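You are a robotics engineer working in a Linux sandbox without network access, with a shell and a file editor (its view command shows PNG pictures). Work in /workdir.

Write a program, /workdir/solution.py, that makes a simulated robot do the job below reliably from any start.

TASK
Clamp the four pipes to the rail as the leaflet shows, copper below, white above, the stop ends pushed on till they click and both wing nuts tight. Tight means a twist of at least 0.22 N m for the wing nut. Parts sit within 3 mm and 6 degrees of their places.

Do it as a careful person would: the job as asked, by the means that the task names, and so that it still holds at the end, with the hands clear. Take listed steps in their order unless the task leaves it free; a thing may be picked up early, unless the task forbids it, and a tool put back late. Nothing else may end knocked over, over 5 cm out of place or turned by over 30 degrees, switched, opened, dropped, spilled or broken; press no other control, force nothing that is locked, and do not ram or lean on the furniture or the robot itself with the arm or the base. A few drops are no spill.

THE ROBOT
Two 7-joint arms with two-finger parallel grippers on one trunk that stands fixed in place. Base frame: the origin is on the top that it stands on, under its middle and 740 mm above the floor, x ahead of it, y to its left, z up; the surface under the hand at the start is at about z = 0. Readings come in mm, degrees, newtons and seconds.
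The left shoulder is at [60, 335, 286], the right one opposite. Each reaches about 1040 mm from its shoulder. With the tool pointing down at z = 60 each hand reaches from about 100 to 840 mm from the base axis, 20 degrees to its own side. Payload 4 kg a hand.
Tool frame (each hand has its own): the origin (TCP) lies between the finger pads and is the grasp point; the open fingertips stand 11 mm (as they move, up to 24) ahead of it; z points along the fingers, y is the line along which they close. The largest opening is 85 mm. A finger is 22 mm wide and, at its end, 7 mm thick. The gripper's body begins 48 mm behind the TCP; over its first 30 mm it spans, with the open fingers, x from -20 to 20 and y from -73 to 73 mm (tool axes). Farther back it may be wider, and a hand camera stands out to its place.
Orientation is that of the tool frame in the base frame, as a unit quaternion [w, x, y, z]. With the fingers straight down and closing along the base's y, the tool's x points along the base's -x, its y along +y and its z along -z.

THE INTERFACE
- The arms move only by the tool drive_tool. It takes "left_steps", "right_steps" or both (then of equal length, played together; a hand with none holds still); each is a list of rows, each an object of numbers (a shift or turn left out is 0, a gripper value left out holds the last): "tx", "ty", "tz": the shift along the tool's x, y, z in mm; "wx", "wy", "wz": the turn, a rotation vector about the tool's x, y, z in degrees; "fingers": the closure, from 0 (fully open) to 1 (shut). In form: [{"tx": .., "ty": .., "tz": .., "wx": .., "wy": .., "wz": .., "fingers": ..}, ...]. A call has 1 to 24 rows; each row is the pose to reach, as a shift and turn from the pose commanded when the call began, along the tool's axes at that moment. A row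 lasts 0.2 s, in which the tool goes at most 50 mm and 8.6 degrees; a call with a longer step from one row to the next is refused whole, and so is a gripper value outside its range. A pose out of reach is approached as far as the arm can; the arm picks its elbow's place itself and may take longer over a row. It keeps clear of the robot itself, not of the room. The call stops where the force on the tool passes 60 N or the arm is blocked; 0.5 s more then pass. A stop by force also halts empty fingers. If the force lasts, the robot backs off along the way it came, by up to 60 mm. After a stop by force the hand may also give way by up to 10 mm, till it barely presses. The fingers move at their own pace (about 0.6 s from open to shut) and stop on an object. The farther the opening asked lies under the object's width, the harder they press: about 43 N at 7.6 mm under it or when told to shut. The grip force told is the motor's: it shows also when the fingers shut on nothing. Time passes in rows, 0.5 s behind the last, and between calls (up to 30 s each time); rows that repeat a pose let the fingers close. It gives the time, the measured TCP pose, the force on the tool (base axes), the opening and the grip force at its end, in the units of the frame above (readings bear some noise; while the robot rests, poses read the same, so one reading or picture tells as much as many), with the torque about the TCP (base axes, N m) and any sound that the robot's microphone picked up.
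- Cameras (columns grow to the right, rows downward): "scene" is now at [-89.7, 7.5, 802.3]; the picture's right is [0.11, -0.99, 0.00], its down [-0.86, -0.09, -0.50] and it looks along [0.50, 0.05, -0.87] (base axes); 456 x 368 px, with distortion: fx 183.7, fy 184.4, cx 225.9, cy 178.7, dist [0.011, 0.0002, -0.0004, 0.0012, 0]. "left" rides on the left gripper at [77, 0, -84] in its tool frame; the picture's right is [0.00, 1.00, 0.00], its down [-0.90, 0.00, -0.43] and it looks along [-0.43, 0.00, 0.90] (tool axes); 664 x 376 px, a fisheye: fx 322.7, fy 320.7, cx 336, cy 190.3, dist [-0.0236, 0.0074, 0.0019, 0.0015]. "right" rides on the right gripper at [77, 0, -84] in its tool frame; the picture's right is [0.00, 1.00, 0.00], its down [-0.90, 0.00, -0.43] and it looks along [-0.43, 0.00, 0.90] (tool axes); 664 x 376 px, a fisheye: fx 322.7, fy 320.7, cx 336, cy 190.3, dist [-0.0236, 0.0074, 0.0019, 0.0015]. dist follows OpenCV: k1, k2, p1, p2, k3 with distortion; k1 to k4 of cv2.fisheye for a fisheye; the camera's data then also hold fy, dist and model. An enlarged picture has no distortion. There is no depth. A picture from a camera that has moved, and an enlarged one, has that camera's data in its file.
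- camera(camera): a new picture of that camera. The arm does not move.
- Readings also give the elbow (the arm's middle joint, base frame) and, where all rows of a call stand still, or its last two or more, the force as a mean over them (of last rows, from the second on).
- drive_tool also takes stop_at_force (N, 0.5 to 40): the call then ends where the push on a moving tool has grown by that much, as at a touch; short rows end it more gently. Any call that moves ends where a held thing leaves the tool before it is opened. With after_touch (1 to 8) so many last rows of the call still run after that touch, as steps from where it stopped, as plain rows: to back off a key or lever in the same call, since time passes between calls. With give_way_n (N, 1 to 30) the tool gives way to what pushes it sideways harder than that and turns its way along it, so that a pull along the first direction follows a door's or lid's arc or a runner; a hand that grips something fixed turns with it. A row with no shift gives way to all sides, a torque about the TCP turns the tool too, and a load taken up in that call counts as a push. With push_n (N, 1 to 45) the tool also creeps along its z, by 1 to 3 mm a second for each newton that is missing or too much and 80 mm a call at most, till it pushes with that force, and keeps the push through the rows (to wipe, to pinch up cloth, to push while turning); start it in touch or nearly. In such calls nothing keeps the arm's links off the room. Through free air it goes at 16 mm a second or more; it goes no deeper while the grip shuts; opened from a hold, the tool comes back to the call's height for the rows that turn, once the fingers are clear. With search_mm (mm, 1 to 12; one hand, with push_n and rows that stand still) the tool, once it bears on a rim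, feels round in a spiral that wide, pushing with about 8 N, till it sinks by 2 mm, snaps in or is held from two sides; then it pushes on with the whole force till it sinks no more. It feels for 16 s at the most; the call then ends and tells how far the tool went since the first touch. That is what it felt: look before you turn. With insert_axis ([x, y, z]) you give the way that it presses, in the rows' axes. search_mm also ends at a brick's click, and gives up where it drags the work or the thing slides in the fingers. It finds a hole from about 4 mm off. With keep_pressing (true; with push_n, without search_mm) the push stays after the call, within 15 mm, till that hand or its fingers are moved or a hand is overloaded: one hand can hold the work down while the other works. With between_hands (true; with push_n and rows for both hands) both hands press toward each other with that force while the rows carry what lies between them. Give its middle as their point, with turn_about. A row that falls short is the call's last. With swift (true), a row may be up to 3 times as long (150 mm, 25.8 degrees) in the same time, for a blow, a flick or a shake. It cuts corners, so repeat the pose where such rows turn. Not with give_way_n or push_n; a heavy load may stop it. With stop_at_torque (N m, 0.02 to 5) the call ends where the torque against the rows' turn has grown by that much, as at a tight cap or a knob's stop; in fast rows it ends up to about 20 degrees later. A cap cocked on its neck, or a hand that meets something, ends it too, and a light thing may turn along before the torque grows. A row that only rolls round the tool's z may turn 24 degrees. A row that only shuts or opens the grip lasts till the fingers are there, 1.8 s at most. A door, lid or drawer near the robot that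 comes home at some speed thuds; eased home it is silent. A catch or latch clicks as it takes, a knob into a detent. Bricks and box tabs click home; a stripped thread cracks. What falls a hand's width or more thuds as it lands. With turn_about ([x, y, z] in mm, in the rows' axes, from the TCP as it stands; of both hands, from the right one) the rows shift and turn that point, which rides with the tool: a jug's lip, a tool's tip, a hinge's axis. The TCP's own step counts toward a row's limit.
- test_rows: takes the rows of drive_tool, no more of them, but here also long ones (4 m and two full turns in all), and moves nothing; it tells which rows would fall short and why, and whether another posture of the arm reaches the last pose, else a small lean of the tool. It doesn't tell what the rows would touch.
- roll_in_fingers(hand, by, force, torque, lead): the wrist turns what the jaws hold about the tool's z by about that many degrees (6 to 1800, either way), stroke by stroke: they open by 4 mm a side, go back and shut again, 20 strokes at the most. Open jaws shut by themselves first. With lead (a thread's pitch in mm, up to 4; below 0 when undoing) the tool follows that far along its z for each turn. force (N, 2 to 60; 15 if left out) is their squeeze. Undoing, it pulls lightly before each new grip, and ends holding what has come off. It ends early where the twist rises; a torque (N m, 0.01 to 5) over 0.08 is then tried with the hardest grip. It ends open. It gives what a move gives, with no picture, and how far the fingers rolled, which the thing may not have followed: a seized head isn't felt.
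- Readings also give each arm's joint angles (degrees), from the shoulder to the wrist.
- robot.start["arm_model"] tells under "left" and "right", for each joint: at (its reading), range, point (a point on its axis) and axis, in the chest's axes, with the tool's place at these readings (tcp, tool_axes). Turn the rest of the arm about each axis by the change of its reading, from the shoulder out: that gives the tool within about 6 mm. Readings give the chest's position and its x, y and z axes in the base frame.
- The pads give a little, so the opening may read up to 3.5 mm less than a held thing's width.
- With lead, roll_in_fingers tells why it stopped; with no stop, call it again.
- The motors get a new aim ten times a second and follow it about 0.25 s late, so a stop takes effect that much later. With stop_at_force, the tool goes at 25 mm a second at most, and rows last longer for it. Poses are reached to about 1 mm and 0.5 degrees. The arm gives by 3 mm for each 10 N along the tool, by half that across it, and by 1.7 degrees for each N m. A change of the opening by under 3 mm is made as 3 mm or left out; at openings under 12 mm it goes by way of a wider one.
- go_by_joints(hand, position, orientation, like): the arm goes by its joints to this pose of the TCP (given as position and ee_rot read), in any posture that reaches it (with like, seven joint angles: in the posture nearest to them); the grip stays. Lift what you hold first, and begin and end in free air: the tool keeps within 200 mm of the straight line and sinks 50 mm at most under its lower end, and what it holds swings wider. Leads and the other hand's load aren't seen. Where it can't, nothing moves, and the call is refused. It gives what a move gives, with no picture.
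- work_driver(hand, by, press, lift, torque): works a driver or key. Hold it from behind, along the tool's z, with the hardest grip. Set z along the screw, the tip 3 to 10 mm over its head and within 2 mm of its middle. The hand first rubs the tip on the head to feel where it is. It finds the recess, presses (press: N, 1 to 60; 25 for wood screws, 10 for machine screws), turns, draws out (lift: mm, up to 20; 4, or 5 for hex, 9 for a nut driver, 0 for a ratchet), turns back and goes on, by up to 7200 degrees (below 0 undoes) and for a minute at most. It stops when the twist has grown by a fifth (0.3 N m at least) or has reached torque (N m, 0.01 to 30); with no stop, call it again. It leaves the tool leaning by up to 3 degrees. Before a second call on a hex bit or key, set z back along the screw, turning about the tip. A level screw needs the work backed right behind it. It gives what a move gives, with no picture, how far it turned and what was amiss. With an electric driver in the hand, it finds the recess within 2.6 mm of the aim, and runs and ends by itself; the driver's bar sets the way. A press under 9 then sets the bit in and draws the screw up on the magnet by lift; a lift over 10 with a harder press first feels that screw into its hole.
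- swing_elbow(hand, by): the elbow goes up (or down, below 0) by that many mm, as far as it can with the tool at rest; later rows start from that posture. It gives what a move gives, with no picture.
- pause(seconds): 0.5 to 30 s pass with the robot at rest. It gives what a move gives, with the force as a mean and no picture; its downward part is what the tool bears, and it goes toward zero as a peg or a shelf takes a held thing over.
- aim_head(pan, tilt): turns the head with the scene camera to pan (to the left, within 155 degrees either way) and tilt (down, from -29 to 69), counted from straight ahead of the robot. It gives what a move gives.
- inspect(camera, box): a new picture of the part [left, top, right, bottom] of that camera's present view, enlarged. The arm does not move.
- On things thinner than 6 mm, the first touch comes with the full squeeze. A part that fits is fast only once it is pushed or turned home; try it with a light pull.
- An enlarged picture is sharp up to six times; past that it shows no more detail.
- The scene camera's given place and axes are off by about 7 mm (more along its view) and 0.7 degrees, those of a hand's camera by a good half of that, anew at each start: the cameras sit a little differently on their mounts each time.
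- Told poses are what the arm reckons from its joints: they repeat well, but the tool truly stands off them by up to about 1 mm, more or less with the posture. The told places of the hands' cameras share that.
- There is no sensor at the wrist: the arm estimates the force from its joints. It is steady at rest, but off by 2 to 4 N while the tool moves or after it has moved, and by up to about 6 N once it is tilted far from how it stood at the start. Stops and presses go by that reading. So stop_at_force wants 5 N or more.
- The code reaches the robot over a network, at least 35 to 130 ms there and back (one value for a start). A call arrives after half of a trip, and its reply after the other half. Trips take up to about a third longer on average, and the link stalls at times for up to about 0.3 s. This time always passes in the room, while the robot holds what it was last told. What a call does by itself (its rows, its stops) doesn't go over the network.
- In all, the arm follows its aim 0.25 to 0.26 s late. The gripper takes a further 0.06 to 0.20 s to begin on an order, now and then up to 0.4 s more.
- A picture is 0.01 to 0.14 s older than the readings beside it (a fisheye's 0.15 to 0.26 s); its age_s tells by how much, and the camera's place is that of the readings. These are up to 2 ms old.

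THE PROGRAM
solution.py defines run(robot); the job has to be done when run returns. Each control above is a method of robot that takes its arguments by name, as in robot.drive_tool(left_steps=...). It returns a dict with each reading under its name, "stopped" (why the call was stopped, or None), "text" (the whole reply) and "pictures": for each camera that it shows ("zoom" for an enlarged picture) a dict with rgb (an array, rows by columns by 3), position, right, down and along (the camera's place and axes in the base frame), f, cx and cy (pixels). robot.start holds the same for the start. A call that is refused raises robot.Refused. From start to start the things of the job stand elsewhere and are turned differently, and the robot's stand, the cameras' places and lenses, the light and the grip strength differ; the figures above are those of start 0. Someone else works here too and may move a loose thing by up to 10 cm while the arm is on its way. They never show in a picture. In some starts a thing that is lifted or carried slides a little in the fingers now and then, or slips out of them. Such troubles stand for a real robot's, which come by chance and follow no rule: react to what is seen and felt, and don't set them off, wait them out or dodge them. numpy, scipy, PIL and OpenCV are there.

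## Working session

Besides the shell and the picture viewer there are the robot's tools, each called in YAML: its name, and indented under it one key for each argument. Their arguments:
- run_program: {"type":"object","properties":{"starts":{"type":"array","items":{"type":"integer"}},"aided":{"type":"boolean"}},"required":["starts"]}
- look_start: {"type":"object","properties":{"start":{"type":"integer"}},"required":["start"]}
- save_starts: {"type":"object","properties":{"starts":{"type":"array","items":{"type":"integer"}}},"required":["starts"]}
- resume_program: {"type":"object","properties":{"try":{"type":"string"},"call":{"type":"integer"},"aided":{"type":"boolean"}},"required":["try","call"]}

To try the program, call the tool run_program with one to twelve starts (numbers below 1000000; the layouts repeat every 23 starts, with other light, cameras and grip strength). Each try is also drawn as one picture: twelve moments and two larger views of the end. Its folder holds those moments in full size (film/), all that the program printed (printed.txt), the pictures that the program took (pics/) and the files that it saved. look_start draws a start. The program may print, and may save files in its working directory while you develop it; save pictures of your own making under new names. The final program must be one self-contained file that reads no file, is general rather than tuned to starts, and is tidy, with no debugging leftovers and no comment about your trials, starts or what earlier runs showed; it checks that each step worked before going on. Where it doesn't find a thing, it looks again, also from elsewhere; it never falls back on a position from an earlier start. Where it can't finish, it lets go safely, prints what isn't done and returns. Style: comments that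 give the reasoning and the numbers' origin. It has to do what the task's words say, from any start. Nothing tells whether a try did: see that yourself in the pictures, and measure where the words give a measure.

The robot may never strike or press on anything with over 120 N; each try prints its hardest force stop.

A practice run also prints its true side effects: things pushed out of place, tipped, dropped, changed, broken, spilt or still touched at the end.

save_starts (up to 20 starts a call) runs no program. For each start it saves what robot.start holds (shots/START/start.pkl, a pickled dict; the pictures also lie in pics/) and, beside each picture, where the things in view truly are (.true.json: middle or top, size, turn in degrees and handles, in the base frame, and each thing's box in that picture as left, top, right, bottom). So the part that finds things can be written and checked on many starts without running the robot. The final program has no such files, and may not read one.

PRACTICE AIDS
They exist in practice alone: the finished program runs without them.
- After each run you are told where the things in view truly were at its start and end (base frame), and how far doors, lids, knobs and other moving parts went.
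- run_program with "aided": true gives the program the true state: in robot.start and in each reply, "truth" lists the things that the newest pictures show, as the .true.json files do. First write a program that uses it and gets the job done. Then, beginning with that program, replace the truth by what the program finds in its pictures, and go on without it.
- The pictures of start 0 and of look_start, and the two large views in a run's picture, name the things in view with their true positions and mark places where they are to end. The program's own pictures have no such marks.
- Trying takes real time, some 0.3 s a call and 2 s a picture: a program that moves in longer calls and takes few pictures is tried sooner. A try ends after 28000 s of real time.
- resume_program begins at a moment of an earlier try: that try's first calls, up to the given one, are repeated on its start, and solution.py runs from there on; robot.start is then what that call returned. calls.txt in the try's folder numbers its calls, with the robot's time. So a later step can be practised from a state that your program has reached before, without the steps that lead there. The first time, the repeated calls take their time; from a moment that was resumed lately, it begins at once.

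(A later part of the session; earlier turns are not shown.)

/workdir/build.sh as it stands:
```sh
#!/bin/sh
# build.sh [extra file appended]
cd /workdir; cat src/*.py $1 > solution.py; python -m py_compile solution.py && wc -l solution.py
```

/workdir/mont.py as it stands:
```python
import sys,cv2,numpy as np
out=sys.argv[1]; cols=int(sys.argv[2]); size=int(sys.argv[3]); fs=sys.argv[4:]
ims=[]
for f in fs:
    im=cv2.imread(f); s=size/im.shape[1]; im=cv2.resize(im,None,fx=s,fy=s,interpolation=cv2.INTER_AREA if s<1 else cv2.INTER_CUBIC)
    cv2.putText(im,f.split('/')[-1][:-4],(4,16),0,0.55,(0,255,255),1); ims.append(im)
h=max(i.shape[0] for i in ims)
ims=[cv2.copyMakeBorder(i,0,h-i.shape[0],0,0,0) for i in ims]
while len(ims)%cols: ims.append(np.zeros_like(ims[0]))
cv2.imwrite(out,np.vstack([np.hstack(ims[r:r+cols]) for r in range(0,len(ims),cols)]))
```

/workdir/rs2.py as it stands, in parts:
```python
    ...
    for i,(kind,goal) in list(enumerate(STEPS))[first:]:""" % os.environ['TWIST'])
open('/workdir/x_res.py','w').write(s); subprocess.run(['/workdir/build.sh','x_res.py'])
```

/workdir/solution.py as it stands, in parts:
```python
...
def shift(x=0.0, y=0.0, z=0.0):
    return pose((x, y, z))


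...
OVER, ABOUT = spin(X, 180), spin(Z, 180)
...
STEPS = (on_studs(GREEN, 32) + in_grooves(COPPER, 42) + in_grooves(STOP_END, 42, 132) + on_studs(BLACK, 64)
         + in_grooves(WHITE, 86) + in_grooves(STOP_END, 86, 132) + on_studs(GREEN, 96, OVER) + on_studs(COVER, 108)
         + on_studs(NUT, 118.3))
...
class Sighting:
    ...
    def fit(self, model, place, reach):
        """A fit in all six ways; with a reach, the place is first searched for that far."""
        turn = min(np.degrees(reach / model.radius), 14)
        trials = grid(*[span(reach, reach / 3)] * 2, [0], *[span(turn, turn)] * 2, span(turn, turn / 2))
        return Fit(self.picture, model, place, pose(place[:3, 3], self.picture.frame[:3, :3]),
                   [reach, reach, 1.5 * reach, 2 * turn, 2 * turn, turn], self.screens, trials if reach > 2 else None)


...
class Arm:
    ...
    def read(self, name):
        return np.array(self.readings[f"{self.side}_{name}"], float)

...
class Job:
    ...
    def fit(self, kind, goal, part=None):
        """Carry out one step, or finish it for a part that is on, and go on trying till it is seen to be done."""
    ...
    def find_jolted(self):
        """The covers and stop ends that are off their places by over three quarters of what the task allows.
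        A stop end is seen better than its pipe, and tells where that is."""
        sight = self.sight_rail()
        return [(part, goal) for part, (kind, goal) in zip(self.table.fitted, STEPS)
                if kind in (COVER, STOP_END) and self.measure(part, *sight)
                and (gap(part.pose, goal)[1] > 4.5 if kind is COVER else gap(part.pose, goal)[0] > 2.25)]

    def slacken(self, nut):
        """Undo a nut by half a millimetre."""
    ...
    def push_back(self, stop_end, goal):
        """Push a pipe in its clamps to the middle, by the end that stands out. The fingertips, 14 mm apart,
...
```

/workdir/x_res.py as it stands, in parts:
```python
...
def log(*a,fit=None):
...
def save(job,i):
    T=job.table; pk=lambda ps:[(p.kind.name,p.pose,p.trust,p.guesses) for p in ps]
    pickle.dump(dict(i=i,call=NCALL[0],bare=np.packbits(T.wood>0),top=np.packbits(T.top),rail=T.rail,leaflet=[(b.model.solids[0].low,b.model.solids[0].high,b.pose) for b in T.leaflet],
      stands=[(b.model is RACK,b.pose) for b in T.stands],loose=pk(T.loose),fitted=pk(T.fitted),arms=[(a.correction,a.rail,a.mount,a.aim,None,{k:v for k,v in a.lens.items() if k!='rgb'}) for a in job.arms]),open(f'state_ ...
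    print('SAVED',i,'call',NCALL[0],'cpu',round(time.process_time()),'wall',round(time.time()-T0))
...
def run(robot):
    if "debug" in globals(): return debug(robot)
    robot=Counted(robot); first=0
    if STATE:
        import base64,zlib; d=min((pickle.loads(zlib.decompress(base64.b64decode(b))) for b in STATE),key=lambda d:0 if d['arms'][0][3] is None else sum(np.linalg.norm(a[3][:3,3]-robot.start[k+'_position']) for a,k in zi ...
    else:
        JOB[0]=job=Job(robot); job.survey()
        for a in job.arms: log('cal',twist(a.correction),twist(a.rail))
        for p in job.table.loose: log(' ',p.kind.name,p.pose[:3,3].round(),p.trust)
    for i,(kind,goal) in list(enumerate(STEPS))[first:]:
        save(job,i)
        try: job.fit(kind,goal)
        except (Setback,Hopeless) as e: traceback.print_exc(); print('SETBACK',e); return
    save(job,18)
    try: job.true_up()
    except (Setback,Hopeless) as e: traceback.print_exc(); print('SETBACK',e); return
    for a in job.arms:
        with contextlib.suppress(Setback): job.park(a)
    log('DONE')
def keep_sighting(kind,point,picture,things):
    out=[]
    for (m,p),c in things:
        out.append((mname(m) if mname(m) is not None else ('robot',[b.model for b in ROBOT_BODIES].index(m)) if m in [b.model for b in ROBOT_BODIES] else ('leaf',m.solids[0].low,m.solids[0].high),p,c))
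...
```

run_program:
  starts: [23003,23004,46005,46009,46012,46014,46016]

```text
start 23003: the program ran to its end; ended at 1709 s after 991 calls; force stops 0; side effects: none; picture: runs/058_start23003/film.png
truly, at the start (base frame, mm): green clamp half middle [228.0, 73.0, 10.0], turned -108.0 degrees; black middle clamp middle [144.0, -6.0, 22.0], turned -15.0 degrees; green clamp half middle [128.0, 100.0, 10.0], turned 130.0 degrees; clamp cover plate middle [70.0, 184.0, 16.0], turned 139.0 degrees; green clamp half middle [130.0, 241.0, 10.0], turned 51.0 degrees; black middle clamp middle [-141.0, 0.0, 22.0], turned -157.0 degrees; green clamp half middle [-64.0, 106.0, 10.0], turned 121.0 degrees; clamp cover plate middle [18.0, 228.0, 16.0], turned 139.0 degrees; copper pipe length middle [491.0, -287.0, 25.0], turned 126.0 degrees; copper pipe length middle [527.0, -335.0, 25.0], turned 126.0 degrees; white pipe length middle [562.0, -384.0, 25.0], turned 126.0 degrees; white pipe length middle [597.0, -432.0, 25.0], turned 126.0 degrees; wing nut middle [48.0, -115.0, 9.0], turned -174.0 degrees; wing nut middle [489.0, -131.0, 9.0], turned -117.0 degrees; pipe stop end middle [589.0, -141.0, 14.0], turned -130.0 degrees; pipe stop end middle [335.0, -311.0, 14.0], turned 22.0 degrees
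truly, at the end (base frame, mm): green clamp half middle [337.0, -208.0, 32.0], turned -45.0 degrees; black middle clamp middle [336.0, -209.0, 64.0], turned -45.0 degrees; green clamp half middle [336.0, -209.0, 96.0], turned 135.0 degrees; clamp cover plate middle [336.0, -209.0, 108.0], turned -45.0 degrees; green clamp half middle [215.0, -88.0, 32.0], turned 135.0 degrees; black middle clamp middle [215.0, -88.0, 64.0], turned -45.0 degrees; green clamp half middle [216.0, -88.0, 96.0], turned 135.0 degrees; clamp cover plate middle [216.0, -88.0, 108.0], turned -45.0 degrees; copper pipe length middle [293.0, -130.0, 42.0], turned 45.0 degrees; copper pipe length middle [258.0, -166.0, 42.0], turned 45.0 degrees; white pipe length middle [258.0, -166.0, 86.0], turned 45.0 degrees; white pipe length middle [294.0, -131.0, 86.0], turned 45.0 degrees; wing nut middle [216.0, -88.0, 121.0], turned 109.0 degrees; wing nut middle [336.0, -209.0, 121.0], turned 39.0 degrees; pipe stop end middle [165.0, -73.0, 86.0], turned 45.0 degrees; pipe stop end middle [200.0, -37.0, 42.0], turned 45.0 degrees
Setback: the right hand closed to 0 mm instead of 30.
Setback: the black clamp slipped out of the right hand.
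Setback: the right arm has no way to [221. -83. 173.].

start 23004: the program ran to its end; ended at 1421 s after 841 calls; force stops 0; side effects: none; picture: runs/058_start23004/film.png
truly, at the start (base frame, mm): green clamp half middle [251.0, 354.0, 10.0], turned -68.0 degrees; black middle clamp middle [243.0, -5.0, 22.0], turned 122.0 degrees; green clamp half middle [102.0, 87.0, 10.0], turned 154.0 degrees; clamp cover plate middle [301.0, 143.0, 16.0], turned 107.0 degrees; green clamp half middle [480.0, 72.0, 10.0], turned -43.0 degrees; black middle clamp middle [129.0, -19.0, 22.0], turned -58.0 degrees; green clamp half middle [86.0, 173.0, 10.0], turned 121.0 degrees; clamp cover plate middle [281.0, 208.0, 16.0], turned 107.0 degrees; copper pipe length middle [687.0, -178.0, 25.0], turned 110.0 degrees; copper pipe length middle [707.0, -235.0, 25.0], turned 110.0 degrees; white pipe length middle [727.0, -291.0, 25.0], turned 110.0 degrees; white pipe length middle [747.0, -348.0, 25.0], turned 110.0 degrees; wing nut middle [551.0, -158.0, 9.0], turned 89.0 degrees; wing nut middle [490.0, 172.0, 9.0], turned -107.0 degrees; pipe stop end middle [585.0, 62.0, 14.0], turned 43.0 degrees; pipe stop end middle [347.0, -194.0, 14.0], turned 116.0 degrees
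truly, at the end (base frame, mm): green clamp half middle [357.0, -17.0, 32.0], turned -45.0 degrees; black middle clamp middle [478.0, -138.0, 64.0], turned 135.0 degrees; green clamp half middle [477.0, -138.0, 96.0], turned 135.0 degrees; clamp cover plate middle [477.0, -138.0, 108.0], turned 135.0 degrees; green clamp half middle [477.0, -138.0, 32.0], turned -45.0 degrees; black middle clamp middle [357.0, -17.0, 64.0], turned -45.0 degrees; green clamp half middle [357.0, -18.0, 96.0], turned -45.0 degrees; clamp cover plate middle [357.0, -17.0, 108.0], turned -45.0 degrees; copper pipe length middle [399.0, -95.0, 42.0], turned 45.0 degrees; copper pipe length middle [435.0, -60.0, 42.0], turned 45.0 degrees; white pipe length middle [435.0, -60.0, 86.0], turned 45.0 degrees; white pipe length middle [400.0, -96.0, 86.0], turned 45.0 degrees; wing nut middle [477.0, -138.0, 121.0], turned 36.0 degrees; wing nut middle [357.0, -18.0, 121.0], turned 80.0 degrees; pipe stop end middle [306.0, -2.0, 42.0], turned -135.0 degrees; pipe stop end middle [341.0, 34.0, 42.0], turned 46.0 degrees

start 46005: the program ran to its end; ended at 1512 s after 866 calls; force stops 0; side effects: none; picture: runs/058_start46005/film.png
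truly, at the start (base frame, mm): green clamp half middle [522.0, 95.0, 10.0], turned -42.0 degrees; black middle clamp middle [356.0, 82.0, 22.0], turned -47.0 degrees; green clamp half middle [162.0, 35.0, 10.0], turned 94.0 degrees; clamp cover plate middle [243.0, 219.0, 16.0], turned 112.0 degrees; green clamp half middle [296.0, 142.0, 10.0], turned 112.0 degrees; black middle clamp middle [372.0, 270.0, 22.0], turned -171.0 degrees; green clamp half middle [62.0, 120.0, 10.0], turned 154.0 degrees; clamp cover plate middle [218.0, 283.0, 16.0], turned 112.0 degrees; copper pipe length middle [675.0, -241.0, 25.0], turned 154.0 degrees; copper pipe length middle [729.0, -268.0, 25.0], turned 154.0 degrees; white pipe length middle [783.0, -295.0, 25.0], turned 154.0 degrees; white pipe length middle [837.0, -321.0, 25.0], turned 154.0 degrees; wing nut middle [606.0, -24.0, 9.0], turned 163.0 degrees; wing nut middle [335.0, -35.0, 9.0], turned 29.0 degrees; pipe stop end middle [491.0, -12.0, 14.0], turned 73.0 degrees; pipe stop end middle [267.0, -99.0, 14.0], turned 11.0 degrees
truly, at the end (base frame, mm): green clamp half middle [513.0, -173.0, 32.0], turned -45.0 degrees; black middle clamp middle [513.0, -173.0, 64.0], turned -45.0 degrees; green clamp half middle [392.0, -53.0, 96.0], turned 135.0 degrees; clamp cover plate middle [512.0, -173.0, 108.0], turned 134.0 degrees; green clamp half middle [393.0, -53.0, 32.0], turned -45.0 degrees; black middle clamp middle [393.0, -53.0, 64.0], turned 135.0 degrees; green clamp half middle [513.0, -173.0, 96.0], turned 135.0 degrees; clamp cover plate middle [392.0, -54.0, 108.0], turned 135.0 degrees; copper pipe length middle [470.0, -95.0, 42.0], turned 45.0 degrees; copper pipe length middle [435.0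, -131.0, 42.0], turned 45.0 degrees; white pipe length middle [470.0, -95.0, 86.0], turned 45.0 degrees; white pipe length middle [435.0, -131.0, 86.0], turned 45.0 degrees; wing nut middle [392.0, -53.0, 121.0], turned -97.0 degrees; wing nut middle [513.0, -173.0, 121.0], turned -130.0 degrees; pipe stop end middle [377.0, -2.0, 86.0], turned -133.0 degrees; pipe stop end middle [342.0, -37.0, 42.0], turned 45.0 degrees
Setback: the right hand closed to 0 mm instead of 30.

start 46009: the program ran to its end; ended at 1401 s after 847 calls; force stops 0; side effects: none; picture: runs/058_start46009/film.png
truly, at the start (base frame, mm): green clamp half middle [269.0, 83.0, 10.0], turned 47.0 degrees; black middle clamp middle [224.0, -42.0, 22.0], turned -14.0 degrees; green clamp half middle [127.0, 42.0, 10.0], turned 147.0 degrees; clamp cover plate middle [310.0, 155.0, 16.0], turned 123.0 degrees; green clamp half middle [400.0, 119.0, 10.0], turned -141.0 degrees; black middle clamp middle [190.0, 24.0, 22.0], turned -43.0 degrees; green clamp half middle [114.0, 139.0, 10.0], turned 141.0 degrees; clamp cover plate middle [273.0, 212.0, 16.0], turned 123.0 degrees; copper pipe length middle [641.0, -266.0, 25.0], turned 144.0 degrees; copper pipe length middle [690.0, -301.0, 25.0], turned 144.0 degrees; white pipe length middle [739.0, -336.0, 25.0], turned 144.0 degrees; white pipe length middle [787.0, -371.0, 25.0], turned 144.0 degrees; wing nut middle [624.0, -58.0, 9.0], turned 173.0 degrees; wing nut middle [474.0, 34.0, 9.0], turned -173.0 degrees; pipe stop end middle [509.0, -76.0, 14.0], turned -118.0 degrees; pipe stop end middle [535.0, -15.0, 14.0], turned -125.0 degrees
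truly, at the end (base frame, mm): green clamp half middle [357.0, -88.0, 32.0], turned 135.0 degrees; black middle clamp middle [478.0, -209.0, 64.0], turned -45.0 degrees; green clamp half middle [477.0, -209.0, 96.0], turned 135.0 degrees; clamp cover plate middle [477.0, -209.0, 108.0], turned 135.0 degrees; green clamp half middle [478.0, -208.0, 32.0], turned -45.0 degrees; black middle clamp middle [357.0, -88.0, 64.0], turned -45.0 degrees; green clamp half middle [357.0, -88.0, 96.0], turned 135.0 degrees; clamp cover plate middle [358.0, -88.0, 108.0], turned 135.0 degrees; copper pipe length middle [435.0, -130.0, 42.0], turned 45.0 degrees; copper pipe length middle [400.0, -166.0, 42.0], turned 45.0 degrees; white pipe length middle [434.0, -130.0, 86.0], turned 45.0 degrees; white pipe length middle [400.0, -166.0, 86.0], turned 45.0 degrees; wing nut middle [477.0, -209.0, 121.0], turned 23.0 degrees; wing nut middle [357.0, -88.0, 121.0], turned 45.0 degrees; pipe stop end middle [306.0, -73.0, 42.0], turned 46.0 degrees; pipe stop end middle [306.0, -73.0, 86.0], turned -135.0 degrees
Setback: the left hand closed to 0 mm instead of 30.

start 46012: the program ran to its end; ended at 1616 s after 967 calls; force stops 0; side effects: none; picture: runs/058_start46012/film.png
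truly, at the start (base frame, mm): green clamp half middle [458.0, 67.0, 10.0], turned 14.0 degrees; black middle clamp middle [399.0, 139.0, 22.0], turned -54.0 degrees; green clamp half middle [227.0, 65.0, 10.0], turned 109.0 degrees; clamp cover plate middle [264.0, 263.0, 16.0], turned 132.0 degrees; green clamp half middle [299.0, 175.0, 10.0], turned 125.0 degrees; black middle clamp middle [196.0, -51.0, 22.0], turned 76.0 degrees; green clamp half middle [98.0, 72.0, 10.0], turned 160.0 degrees; clamp cover plate middle [218.0, 314.0, 16.0], turned 132.0 degrees; copper pipe length middle [580.0, -217.0, 25.0], turned 145.0 degrees; copper pipe length middle [629.0, -252.0, 25.0], turned 145.0 degrees; white pipe length middle [678.0, -286.0, 25.0], turned 145.0 degrees; white pipe length middle [727.0, -321.0, 25.0], turned 145.0 degrees; wing nut middle [505.0, 150.0, 9.0], turned -65.0 degrees; wing nut middle [327.0, 304.0, 9.0], turned -40.0 degrees; pipe stop end middle [638.0, -8.0, 14.0], turned -30.0 degrees; pipe stop end middle [605.0, -58.0, 14.0], turned 22.0 degrees
truly, at the end (base frame, mm): green clamp half middle [477.0, -138.0, 32.0], turned 135.0 degrees; black middle clamp middle [477.0, -138.0, 64.0], turned -45.0 degrees; green clamp half middle [358.0, -17.0, 96.0], turned 135.0 degrees; clamp cover plate middle [477.0, -138.0, 108.0], turned -45.0 degrees; green clamp half middle [357.0, -17.0, 32.0], turned 135.0 degrees; black middle clamp middle [357.0, -17.0, 64.0], turned -45.0 degrees; green clamp half middle [477.0, -138.0, 96.0], turned 135.0 degrees; clamp cover plate middle [357.0, -18.0, 108.0], turned 135.0 degrees; copper pipe length middle [434.0, -59.0, 42.0], turned 45.0 degrees; copper pipe length middle [399.0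, -95.0, 42.0], turned 45.0 degrees; white pipe length middle [435.0, -60.0, 86.0], turned 45.0 degrees; white pipe length middle [400.0, -95.0, 86.0], turned 45.0 degrees; wing nut middle [357.0, -18.0, 121.0], turned 33.0 degrees; wing nut middle [477.0, -138.0, 121.0], turned 24.0 degrees; pipe stop end middle [341.0, 34.0, 86.0], turned -158.0 degrees; pipe stop end middle [306.0, -1.0, 42.0], turned 45.0 degrees
Setback: the black clamp slipped out of the right hand.
Setback: the black clamp slipped out of the right hand.
Setback: the cover slipped out of the right hand.
Setback: the wing nut slipped out of the right hand.

start 46014: the program ran to its end; ended at 1421 s after 850 calls; force stops 0; side effects: none; picture: runs/058_start46014/film.png
truly, at the start (base frame, mm): green clamp half middle [316.0, 119.0, 10.0], turned 108.0 degrees; black middle clamp middle [272.0, -125.0, 22.0], turned -5.0 degrees; green clamp half middle [172.0, -7.0, 10.0], turned 108.0 degrees; clamp cover plate middle [210.0, 245.0, 16.0], turned 137.0 degrees; green clamp half middle [535.0, -16.0, 10.0], turned 36.0 degrees; black middle clamp middle [434.0, 240.0, 22.0], turned -124.0 degrees; green clamp half middle [49.0, 106.0, 10.0], turned 123.0 degrees; clamp cover plate middle [160.0, 291.0, 16.0], turned 137.0 degrees; copper pipe length middle [612.0, -227.0, 25.0], turned 123.0 degrees; copper pipe length middle [645.0, -277.0, 25.0], turned 123.0 degrees; white pipe length middle [678.0, -327.0, 25.0], turned 123.0 degrees; white pipe length middle [711.0, -377.0, 25.0], turned 123.0 degrees; wing nut middle [624.0, -68.0, 9.0], turned -31.0 degrees; wing nut middle [644.0, -11.0, 9.0], turned -52.0 degrees; pipe stop end middle [564.0, -143.0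, 14.0], turned -68.0 degrees; pipe stop end middle [754.0, -116.0, 14.0], turned 98.0 degrees
truly, at the end (base frame, mm): green clamp half middle [357.0, -17.0, 32.0], turned 135.0 degrees; black middle clamp middle [357.0, -17.0, 64.0], turned -45.0 degrees; green clamp half middle [357.0, -17.0, 96.0], turned 136.0 degrees; clamp cover plate middle [477.0, -138.0, 108.0], turned 135.0 degrees; green clamp half middle [478.0, -138.0, 32.0], turned 135.0 degrees; black middle clamp middle [478.0, -138.0, 64.0], turned 135.0 degrees; green clamp half middle [478.0, -138.0, 96.0], turned 134.0 degrees; clamp cover plate middle [357.0, -16.0, 108.0], turned 135.0 degrees; copper pipe length middle [435.0, -59.0, 42.0], turned 45.0 degrees; copper pipe length middle [400.0, -95.0, 42.0], turned 45.0 degrees; white pipe length middle [435.0, -60.0, 86.0], turned 45.0 degrees; white pipe length middle [400.0, -95.0, 86.0], turned 45.0 degrees; wing nut middle [477.0, -138.0, 121.0], turned 161.0 degrees; wing nut middle [357.0, -18.0, 121.0], turned 176.0 degrees; pipe stop end middle [341.0, 34.0, 42.0], turned -135.0 degrees; pipe stop end middle [306.0, -2.0, 86.0], turned -135.0 degrees
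Setback: the right hand closed to 0 mm instead of 30.

start 46016: the program ran to its end; ended at 1438 s after 839 calls; force stops 0; side effects: none; picture: runs/058_start46016/film.png
truly, at the start (base frame, mm): green clamp half middle [339.0, -183.0, 10.0], turned -130.0 degrees; black middle clamp middle [452.0, 120.0, 22.0], turned 67.0 degrees; green clamp half middle [133.0, 100.0, 10.0], turned 115.0 degrees; clamp cover plate middle [273.0, 230.0, 16.0], turned 137.0 degrees; green clamp half middle [155.0, -37.0, 10.0], turned 141.0 degrees; black middle clamp middle [182.0, 410.0, 22.0], turned -4.0 degrees; green clamp half middle [72.0, 154.0, 10.0], turned 143.0 degrees; clamp cover plate middle [223.0, 276.0, 16.0], turned 137.0 degrees; copper pipe length middle [679.0, -142.0, 25.0], turned 135.0 degrees; copper pipe length middle [721.0, -184.0, 25.0], turned 135.0 degrees; white pipe length middle [763.0, -227.0, 25.0], turned 135.0 degrees; white pipe length middle [805.0, -270.0, 25.0], turned 135.0 degrees; wing nut middle [495.0, 181.0, 9.0], turned -68.0 degrees; wing nut middle [374.0, 243.0, 9.0], turned 105.0 degrees; pipe stop end middle [610.0, -59.0, 14.0], turned 99.0 degrees; pipe stop end middle [490.0, 32.0, 14.0], turned -83.0 degrees
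truly, at the end (base frame, mm): green clamp half middle [478.0, -138.0, 32.0], turned -45.0 degrees; black middle clamp middle [478.0, -138.0, 64.0], turned -45.0 degrees; green clamp half middle [478.0, -138.0, 96.0], turned 135.0 degrees; clamp cover plate middle [477.0, -139.0, 108.0], turned 135.0 degrees; green clamp half middle [357.0, -17.0, 32.0], turned 135.0 degrees; black middle clamp middle [357.0, -17.0, 64.0], turned 135.0 degrees; green clamp half middle [357.0, -17.0, 96.0], turned 135.0 degrees; clamp cover plate middle [356.0, -18.0, 108.0], turned 135.0 degrees; copper pipe length middle [435.0, -60.0, 42.0], turned 45.0 degrees; copper pipe length middle [400.0, -96.0, 42.0], turned 45.0 degrees; white pipe length middle [435.0, -60.0, 86.0], turned 45.0 degrees; white pipe length middle [400.0, -95.0, 86.0], turned 45.0 degrees; wing nut middle [357.0, -18.0, 121.0], turned 180.0 degrees; wing nut middle [477.0, -138.0, 121.0], turned 150.0 degrees; pipe stop end middle [342.0, 33.0, 86.0], turned 46.0 degrees; pipe stop end middle [307.0, -2.0, 42.0], turned -135.0 degrees
Setback: the black clamp slipped out of the left hand.
```

```bash
cd /workdir; md5sum solution.py; for s in 23003 23004 46005 46009 46012 46014 46016; do ls runs/058_start$s/pics/*zoom.png | sort -t/ -k4 -n | tail -1; done > /tmp/l.txt; cat /tmp/l.txt; python mont.py m.png 3 520 $(cat /tmp/l.txt)
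```

```text
b077120962486056e7349ed4040a12c7  solution.py
runs/058_start23003/pics/1049_zoom.png
runs/058_start23004/pics/896_zoom.png
runs/058_start46005/pics/924_zoom.png
runs/058_start46009/pics/903_zoom.png
runs/058_start46012/pics/1024_zoom.png
runs/058_start46014/pics/907_zoom.png
runs/058_start46016/pics/895_zoom.png
```

View /workdir/m.png

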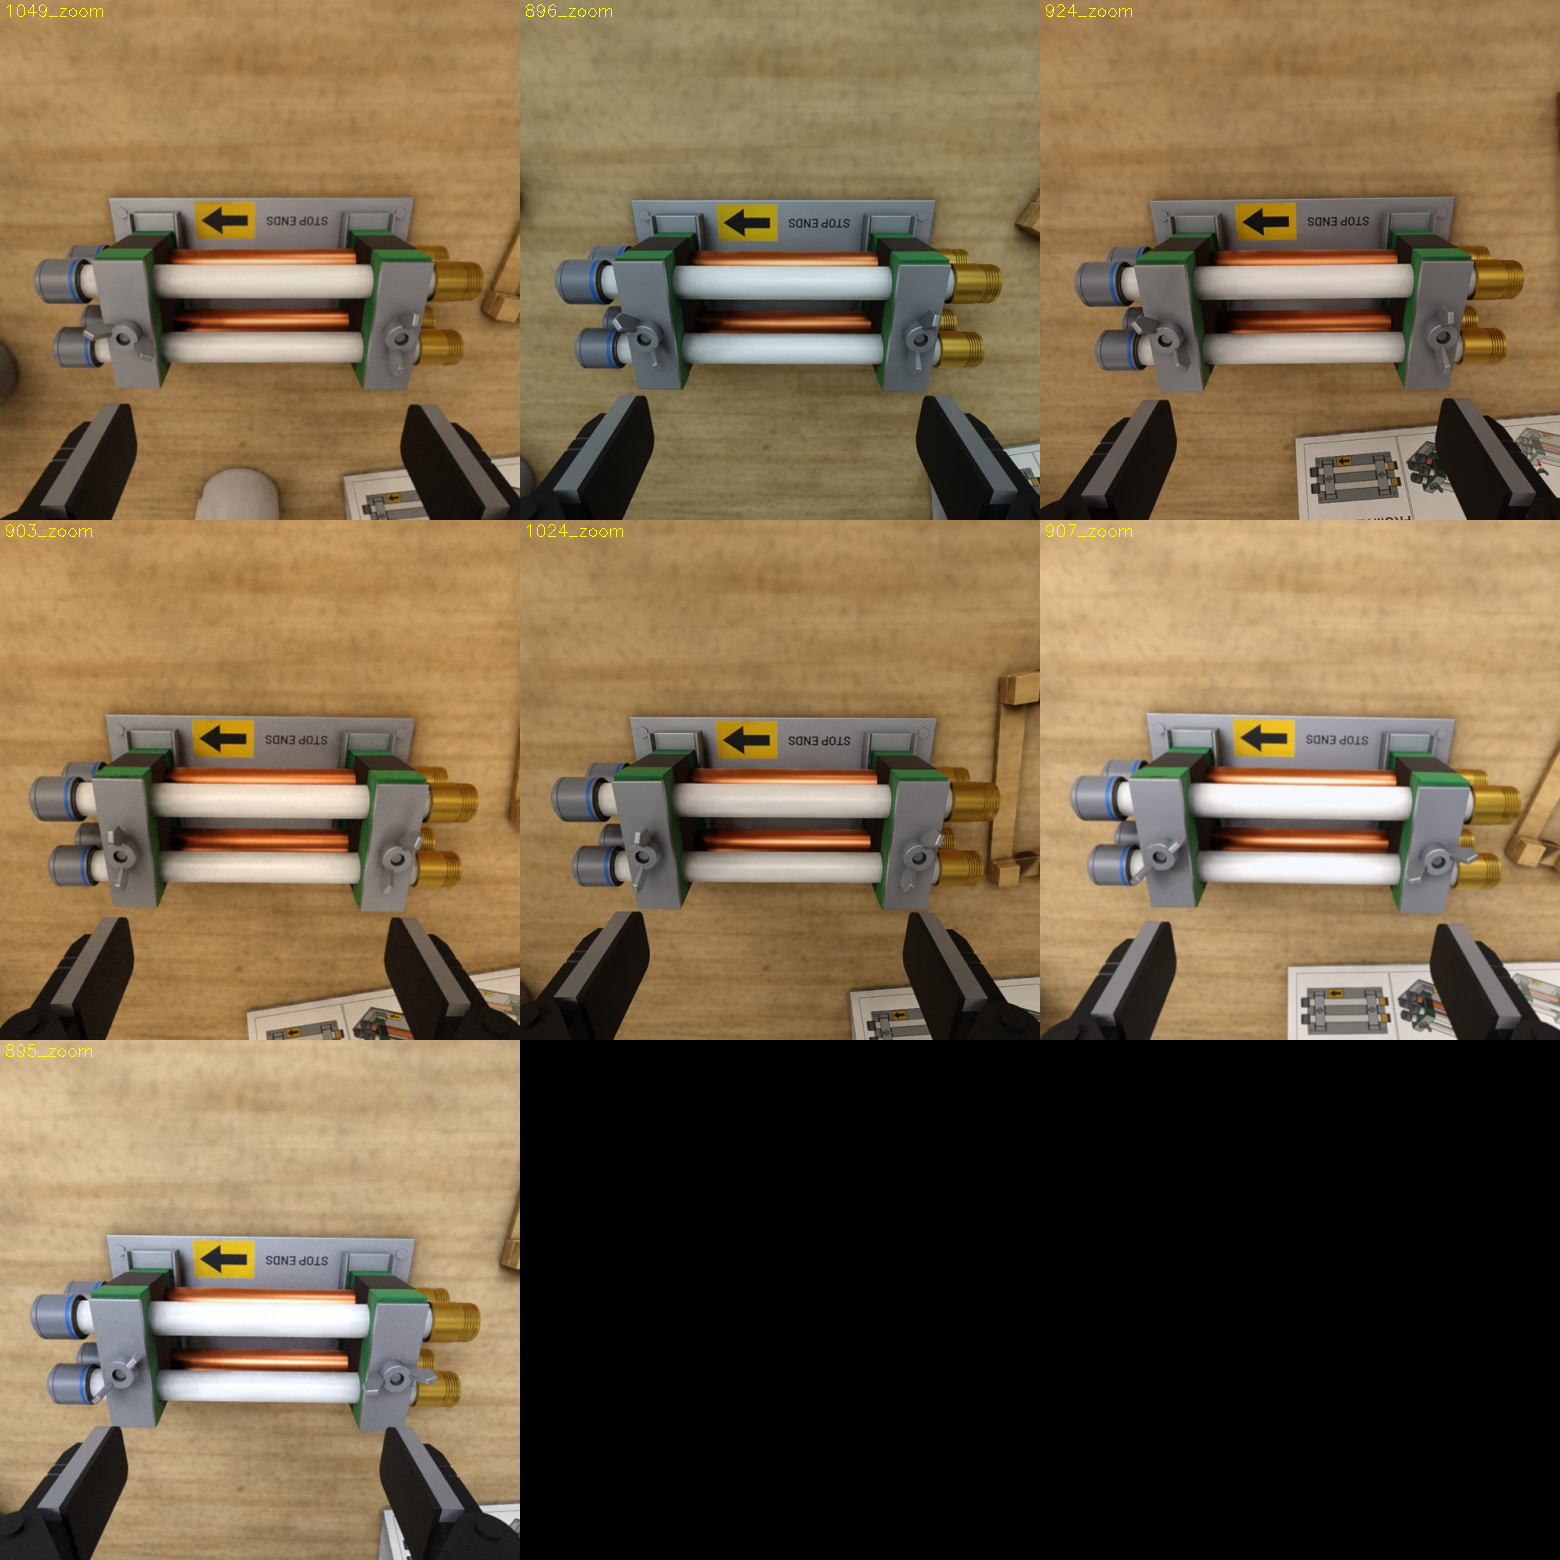

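```bash
cd /workdir && python rs2.py 18 054_start23014 && python - <<'EOF'
s=open('/workdir/x_res.py').read()
inj='''    save(job,18)
    F=job.table.fitted; job.find_jolted()
    for nut in F[-2:]: job.slacken(nut)
    job.push_back(F[4],shift(-6)@STEPS[4][1]); log('INJECTED copper A -6')
    job.push_back(F[10],shift(-5)@STEPS[10][1]); log('INJECTED white A -5')
    globals()['PIPE_END']=134.0; job.push_back(F[5],shift(6)@STEPS[5][1]); globals()['PIPE_END']=140.0; log('INJECTED copper B +6')
    for nut,(kind,goal) in zip(F[-2:],STEPS[-2:]): job.fit(kind,goal,nut)
    log('INJECTION OVER')
'''
assert s.count("    save(job,18)\n")==1
open('/workdir/x_res.py','w').write(s.replace("    save(job,18)\n",inj))
EOF
./build.sh x_res.py
```

```text
2507 solution.py
054_start23014 call 848
2514 solution.py
```

resume_program:
  try: "054_start23014"
  call: 848
  aided: true

```text
start 23014: the program ran to its end; ended at 1755 s after 189 calls; force stops 0; side effects: none; picture: runs/059_start23014/film.png
truly, at the start (base frame, mm): green clamp half middle [316.0, 119.0, 10.0], turned 108.0 degrees; black middle clamp middle [272.0, -125.0, 22.0], turned -5.0 degrees; green clamp half middle [172.0, -7.0, 10.0], turned 108.0 degrees; clamp cover plate middle [210.0, 245.0, 16.0], turned 137.0 degrees; green clamp half middle [535.0, -16.0, 10.0], turned 36.0 degrees; black middle clamp middle [434.0, 240.0, 22.0], turned -124.0 degrees; green clamp half middle [49.0, 106.0, 10.0], turned 123.0 degrees; clamp cover plate middle [160.0, 291.0, 16.0], turned 137.0 degrees; copper pipe length middle [612.0, -227.0, 25.0], turned 123.0 degrees; copper pipe length middle [645.0, -277.0, 25.0], turned 123.0 degrees; white pipe length middle [678.0, -327.0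, 25.0], turned 123.0 degrees; white pipe length middle [711.0, -377.0, 25.0], turned 123.0 degrees; wing nut middle [624.0, -68.0, 9.0], turned -31.0 degrees; wing nut middle [644.0, -11.0, 9.0], turned -52.0 degrees; pipe stop end middle [564.0, -143.0, 14.0], turned -68.0 degrees; pipe stop end middle [754.0, -116.0, 14.0], turned 98.0 degrees
truly, at the end (base frame, mm): green clamp half middle [357.0, -18.0, 32.0], turned 135.0 degrees; black middle clamp middle [357.0, -18.0, 64.0], turned -45.0 degrees; green clamp half middle [357.0, -17.0, 96.0], turned 135.0 degrees; clamp cover plate middle [479.0, -138.0, 108.0], turned 135.0 degrees; green clamp half middle [477.0, -137.0, 32.0], turned 135.0 degrees; black middle clamp middle [478.0, -137.0, 64.0], turned 135.0 degrees; green clamp half middle [478.0, -138.0, 96.0], turned 135.0 degrees; clamp cover plate middle [356.0, -17.0, 108.0], turned 136.0 degrees; copper pipe length middle [436.0, -61.0, 42.0], turned 45.0 degrees; copper pipe length middle [400.0, -96.0, 42.0], turned 45.0 degrees; white pipe length middle [435.0, -60.0, 86.0], turned 45.0 degrees; white pipe length middle [400.0, -96.0, 86.0], turned 45.0 degrees; wing nut middle [357.0, -18.0, 121.0], turned -169.0 degrees; wing nut middle [477.0, -138.0, 121.0], turned 158.0 degrees; pipe stop end middle [342.0, 32.0, 42.0], turned -135.0 degrees; pipe stop end middle [342.0, 33.0, 86.0], turned -134.0 degrees
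1037 [1037 1755s] DONE
```

```bash
cd /workdir && cp final_057.py solution.py && md5sum solution.py runs/058_start46016/solution.py runs/057_start23018/solution.py && grep -v "^\[[0-9]* [0-9]*s\]      " runs/059_start23014/log.txt | cut -c1-230
```

```text
b077120962486056e7349ed4040a12c7  solution.py
b077120962486056e7349ed4040a12c7  runs/058_start46016/solution.py
b077120962486056e7349ed4040a12c7  runs/057_start23018/solution.py
SAVED 18 call 848 cpu 2 wall 1459
[850 1388s] TRUTH [('black ', 357, -18, 64, -44, 0), ('black ', 477, -138, 64, 135, 0), ('clamp ', 356, -17, 108, 136, 0), ('clamp ', 478, -138, 108, 135, 0), ('copper', 400, -95, 42, 45, 90), ('copper', 434, -59, 42, 45, 90), ('g
[851 1389s] review stop end 0.72 0.97 [ 0.86  0.88 -0.   -0.    0.   -0.03]
[851 1389s] review stop end 0.79 0.89 [ 0.57  0.7  -0.   -0.    0.    0.07]
[851 1389s] review stop end 0.69 0.95 [ 2.99  0.96 -0.    0.    0.   -0.3 ]
[851 1389s] review stop end 0.78 0.95 [ 8.78  0.78 -0.   -0.    0.    0.11]
[851 1389s] review cover 0.54 0.84 [-0.24 -0.58 -0.21 -0.05 -0.12  0.17]
[851 1389s] review cover 0.68 0.86 [ 1.62  0.46 -0.41  0.59  0.05  1.77]
[856 1398s] TRUTH [('pipe s', 340, 35, 86, 0, 90)] [1.7, -3.0, -0.9] [-2.9, 1.8, 0.1]
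[857 1400s] TRUTH [('copper', 399, -95, 42, 45, 90), ('green ', 477, -137, 32, 135, 0), ('pipe s', 339, 35, 86, 0, 89), ('white ', 394, -89, 86, 45, 90)] [0.6, -1.1, -1.1] [-2.8, 0.7, 0.9]
[878 1447s] TRUTH [('black ', 357, -18, 64, -45, 0), ('black ', 478, -138, 64, 135, 0), ('copper', 440, -65, 42, 45, 90), ('pipe s', 340, 34, 86, 0, 89), ('pipe s', 347, 28, 42, 0, 90), ('white ', 396, -92, 86, 45, 90), ('white ',
[880 1453s] INJECTED copper A -6
[884 1460s] TRUTH [('pipe s', 346, 29, 86, 0, 89), ('white ', 439, -65, 86, 45, 90)] [1.8, -1.9, -1.4] [-3.5, 1.5, 0.3]
[886 1466s] INJECTED white A -5
[887 1466s]   leeway right 28.23
[896 1485s] TRUTH [('copper', 396, -91, 42, 45, 90), ('white ', 439, -64, 86, 45, 90)] [1.8, -2.0, -1.4] [-2.4, -0.7, 2.2]
[898 1490s] INJECTED copper B +6
[911 1518s]   stroke 56.89 169.7 -0.31 -0.05 17 [-1.9  1.9  2. ] [-0.06 -0.49  0.27] [ 243. -206.  644.]
[920 1526s] TRUTH [('pipe s', 346, 29, 86, 0, 90)] [1.9, -1.9, -1.5] [-2.6, 0.4, 3.1]
[939 1558s]   stroke 61.6 158.4 0.09 0.16 17 [-1.9  2.2  1. ] [-0.45 -0.48  0.13] [ 177. -168.  656.]
[943 1562s] INJECTION OVER
[946 1565s] review stop end 0.81 0.76 [-7.51  0.22  0.   -0.    0.    0.05]
[946 1565s] review stop end 0.82 1.0 [ 5.38  0.48  0.   -0.    0.   -0.01]
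[946 1565s] review stop end 0.87 0.99 [-8.56 -0.03 -0.    0.    0.    0.01]
[946 1565s] review stop end 0.84 1.0 [-3.2   0.13 -0.   -0.    0.    0.14]
[946 1565s] review cover 0.7 0.95 [-0.89 -0.13  0.03  0.19  0.08 -0.15]
[946 1565s] review cover 0.63 0.86 [-0.02 -0.07 -0.13 -0.01  0.02 -0.52]
[975 1626s] TRUTH [('clamp ', 479, -138, 108, 135, 0), ('white ', 400, -96, 86, 45, 90)] [1.9, -1.7, -1.4] [-2.7, 1.7, 0.6]
[982 1644s] TRUTH [('black ', 478, -137, 64, 135, 0), ('pipe s', 342, 33, 86, 0, 90), ('white ', 435, -60, 86, 45, 90)] [1.8, -1.9, -1.5] [-1.8, 0.6, 0.7]
[989 1662s] TRUTH [('copper', 400, -96, 42, 45, 90)] [1.9, -1.8, -1.5] [-3.1, 1.7, -0.3]
[996 1681s] TRUTH [('copper', 436, -61, 42, 45, 90), ('pipe s', 342, 32, 42, 0, 90)] [2.0, -1.9, -1.5] [-2.4, 0.4, 1.6]
[1011 1715s]   stroke 32.94 126.0 -0.11 0.02 17 [-3.8  1.4  0.3] [-0.03 -0.66  0.18] [ 236. -190.  642.]
[1028 1744s]   stroke 61.42 182.2 -0.11 0.04 16 [-3.6  1.5  0.1] [-0.11 -0.24  0.1 ] [ 178. -169.  656.]
[1035 1750s] review stop end 0.81 0.89 [ 6.25  0.29 -0.   -0.    0.    0.12]
[1035 1750s] review stop end 0.71 0.99 [-5.76  0.45  0.   -0.    0.   -0.  ]
[1035 1750s] review stop end 0.83 0.96 [ 5.78  0.16 -0.    0.    0.   -0.09]
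[1035 1750s] review stop end 0.83 1.0 [-5.78  0.23 -0.   -0.    0.    0.21]
[1035 1750s] review cover 0.68 0.93 [-0.05 -0.08 -0.04  0.2  -0.02  0.06]
[1035 1750s] review cover 0.7 0.81 [-0.11  0.12  0.02 -0.09 -0.25 -0.17]
[1037 1755s] DONE
```

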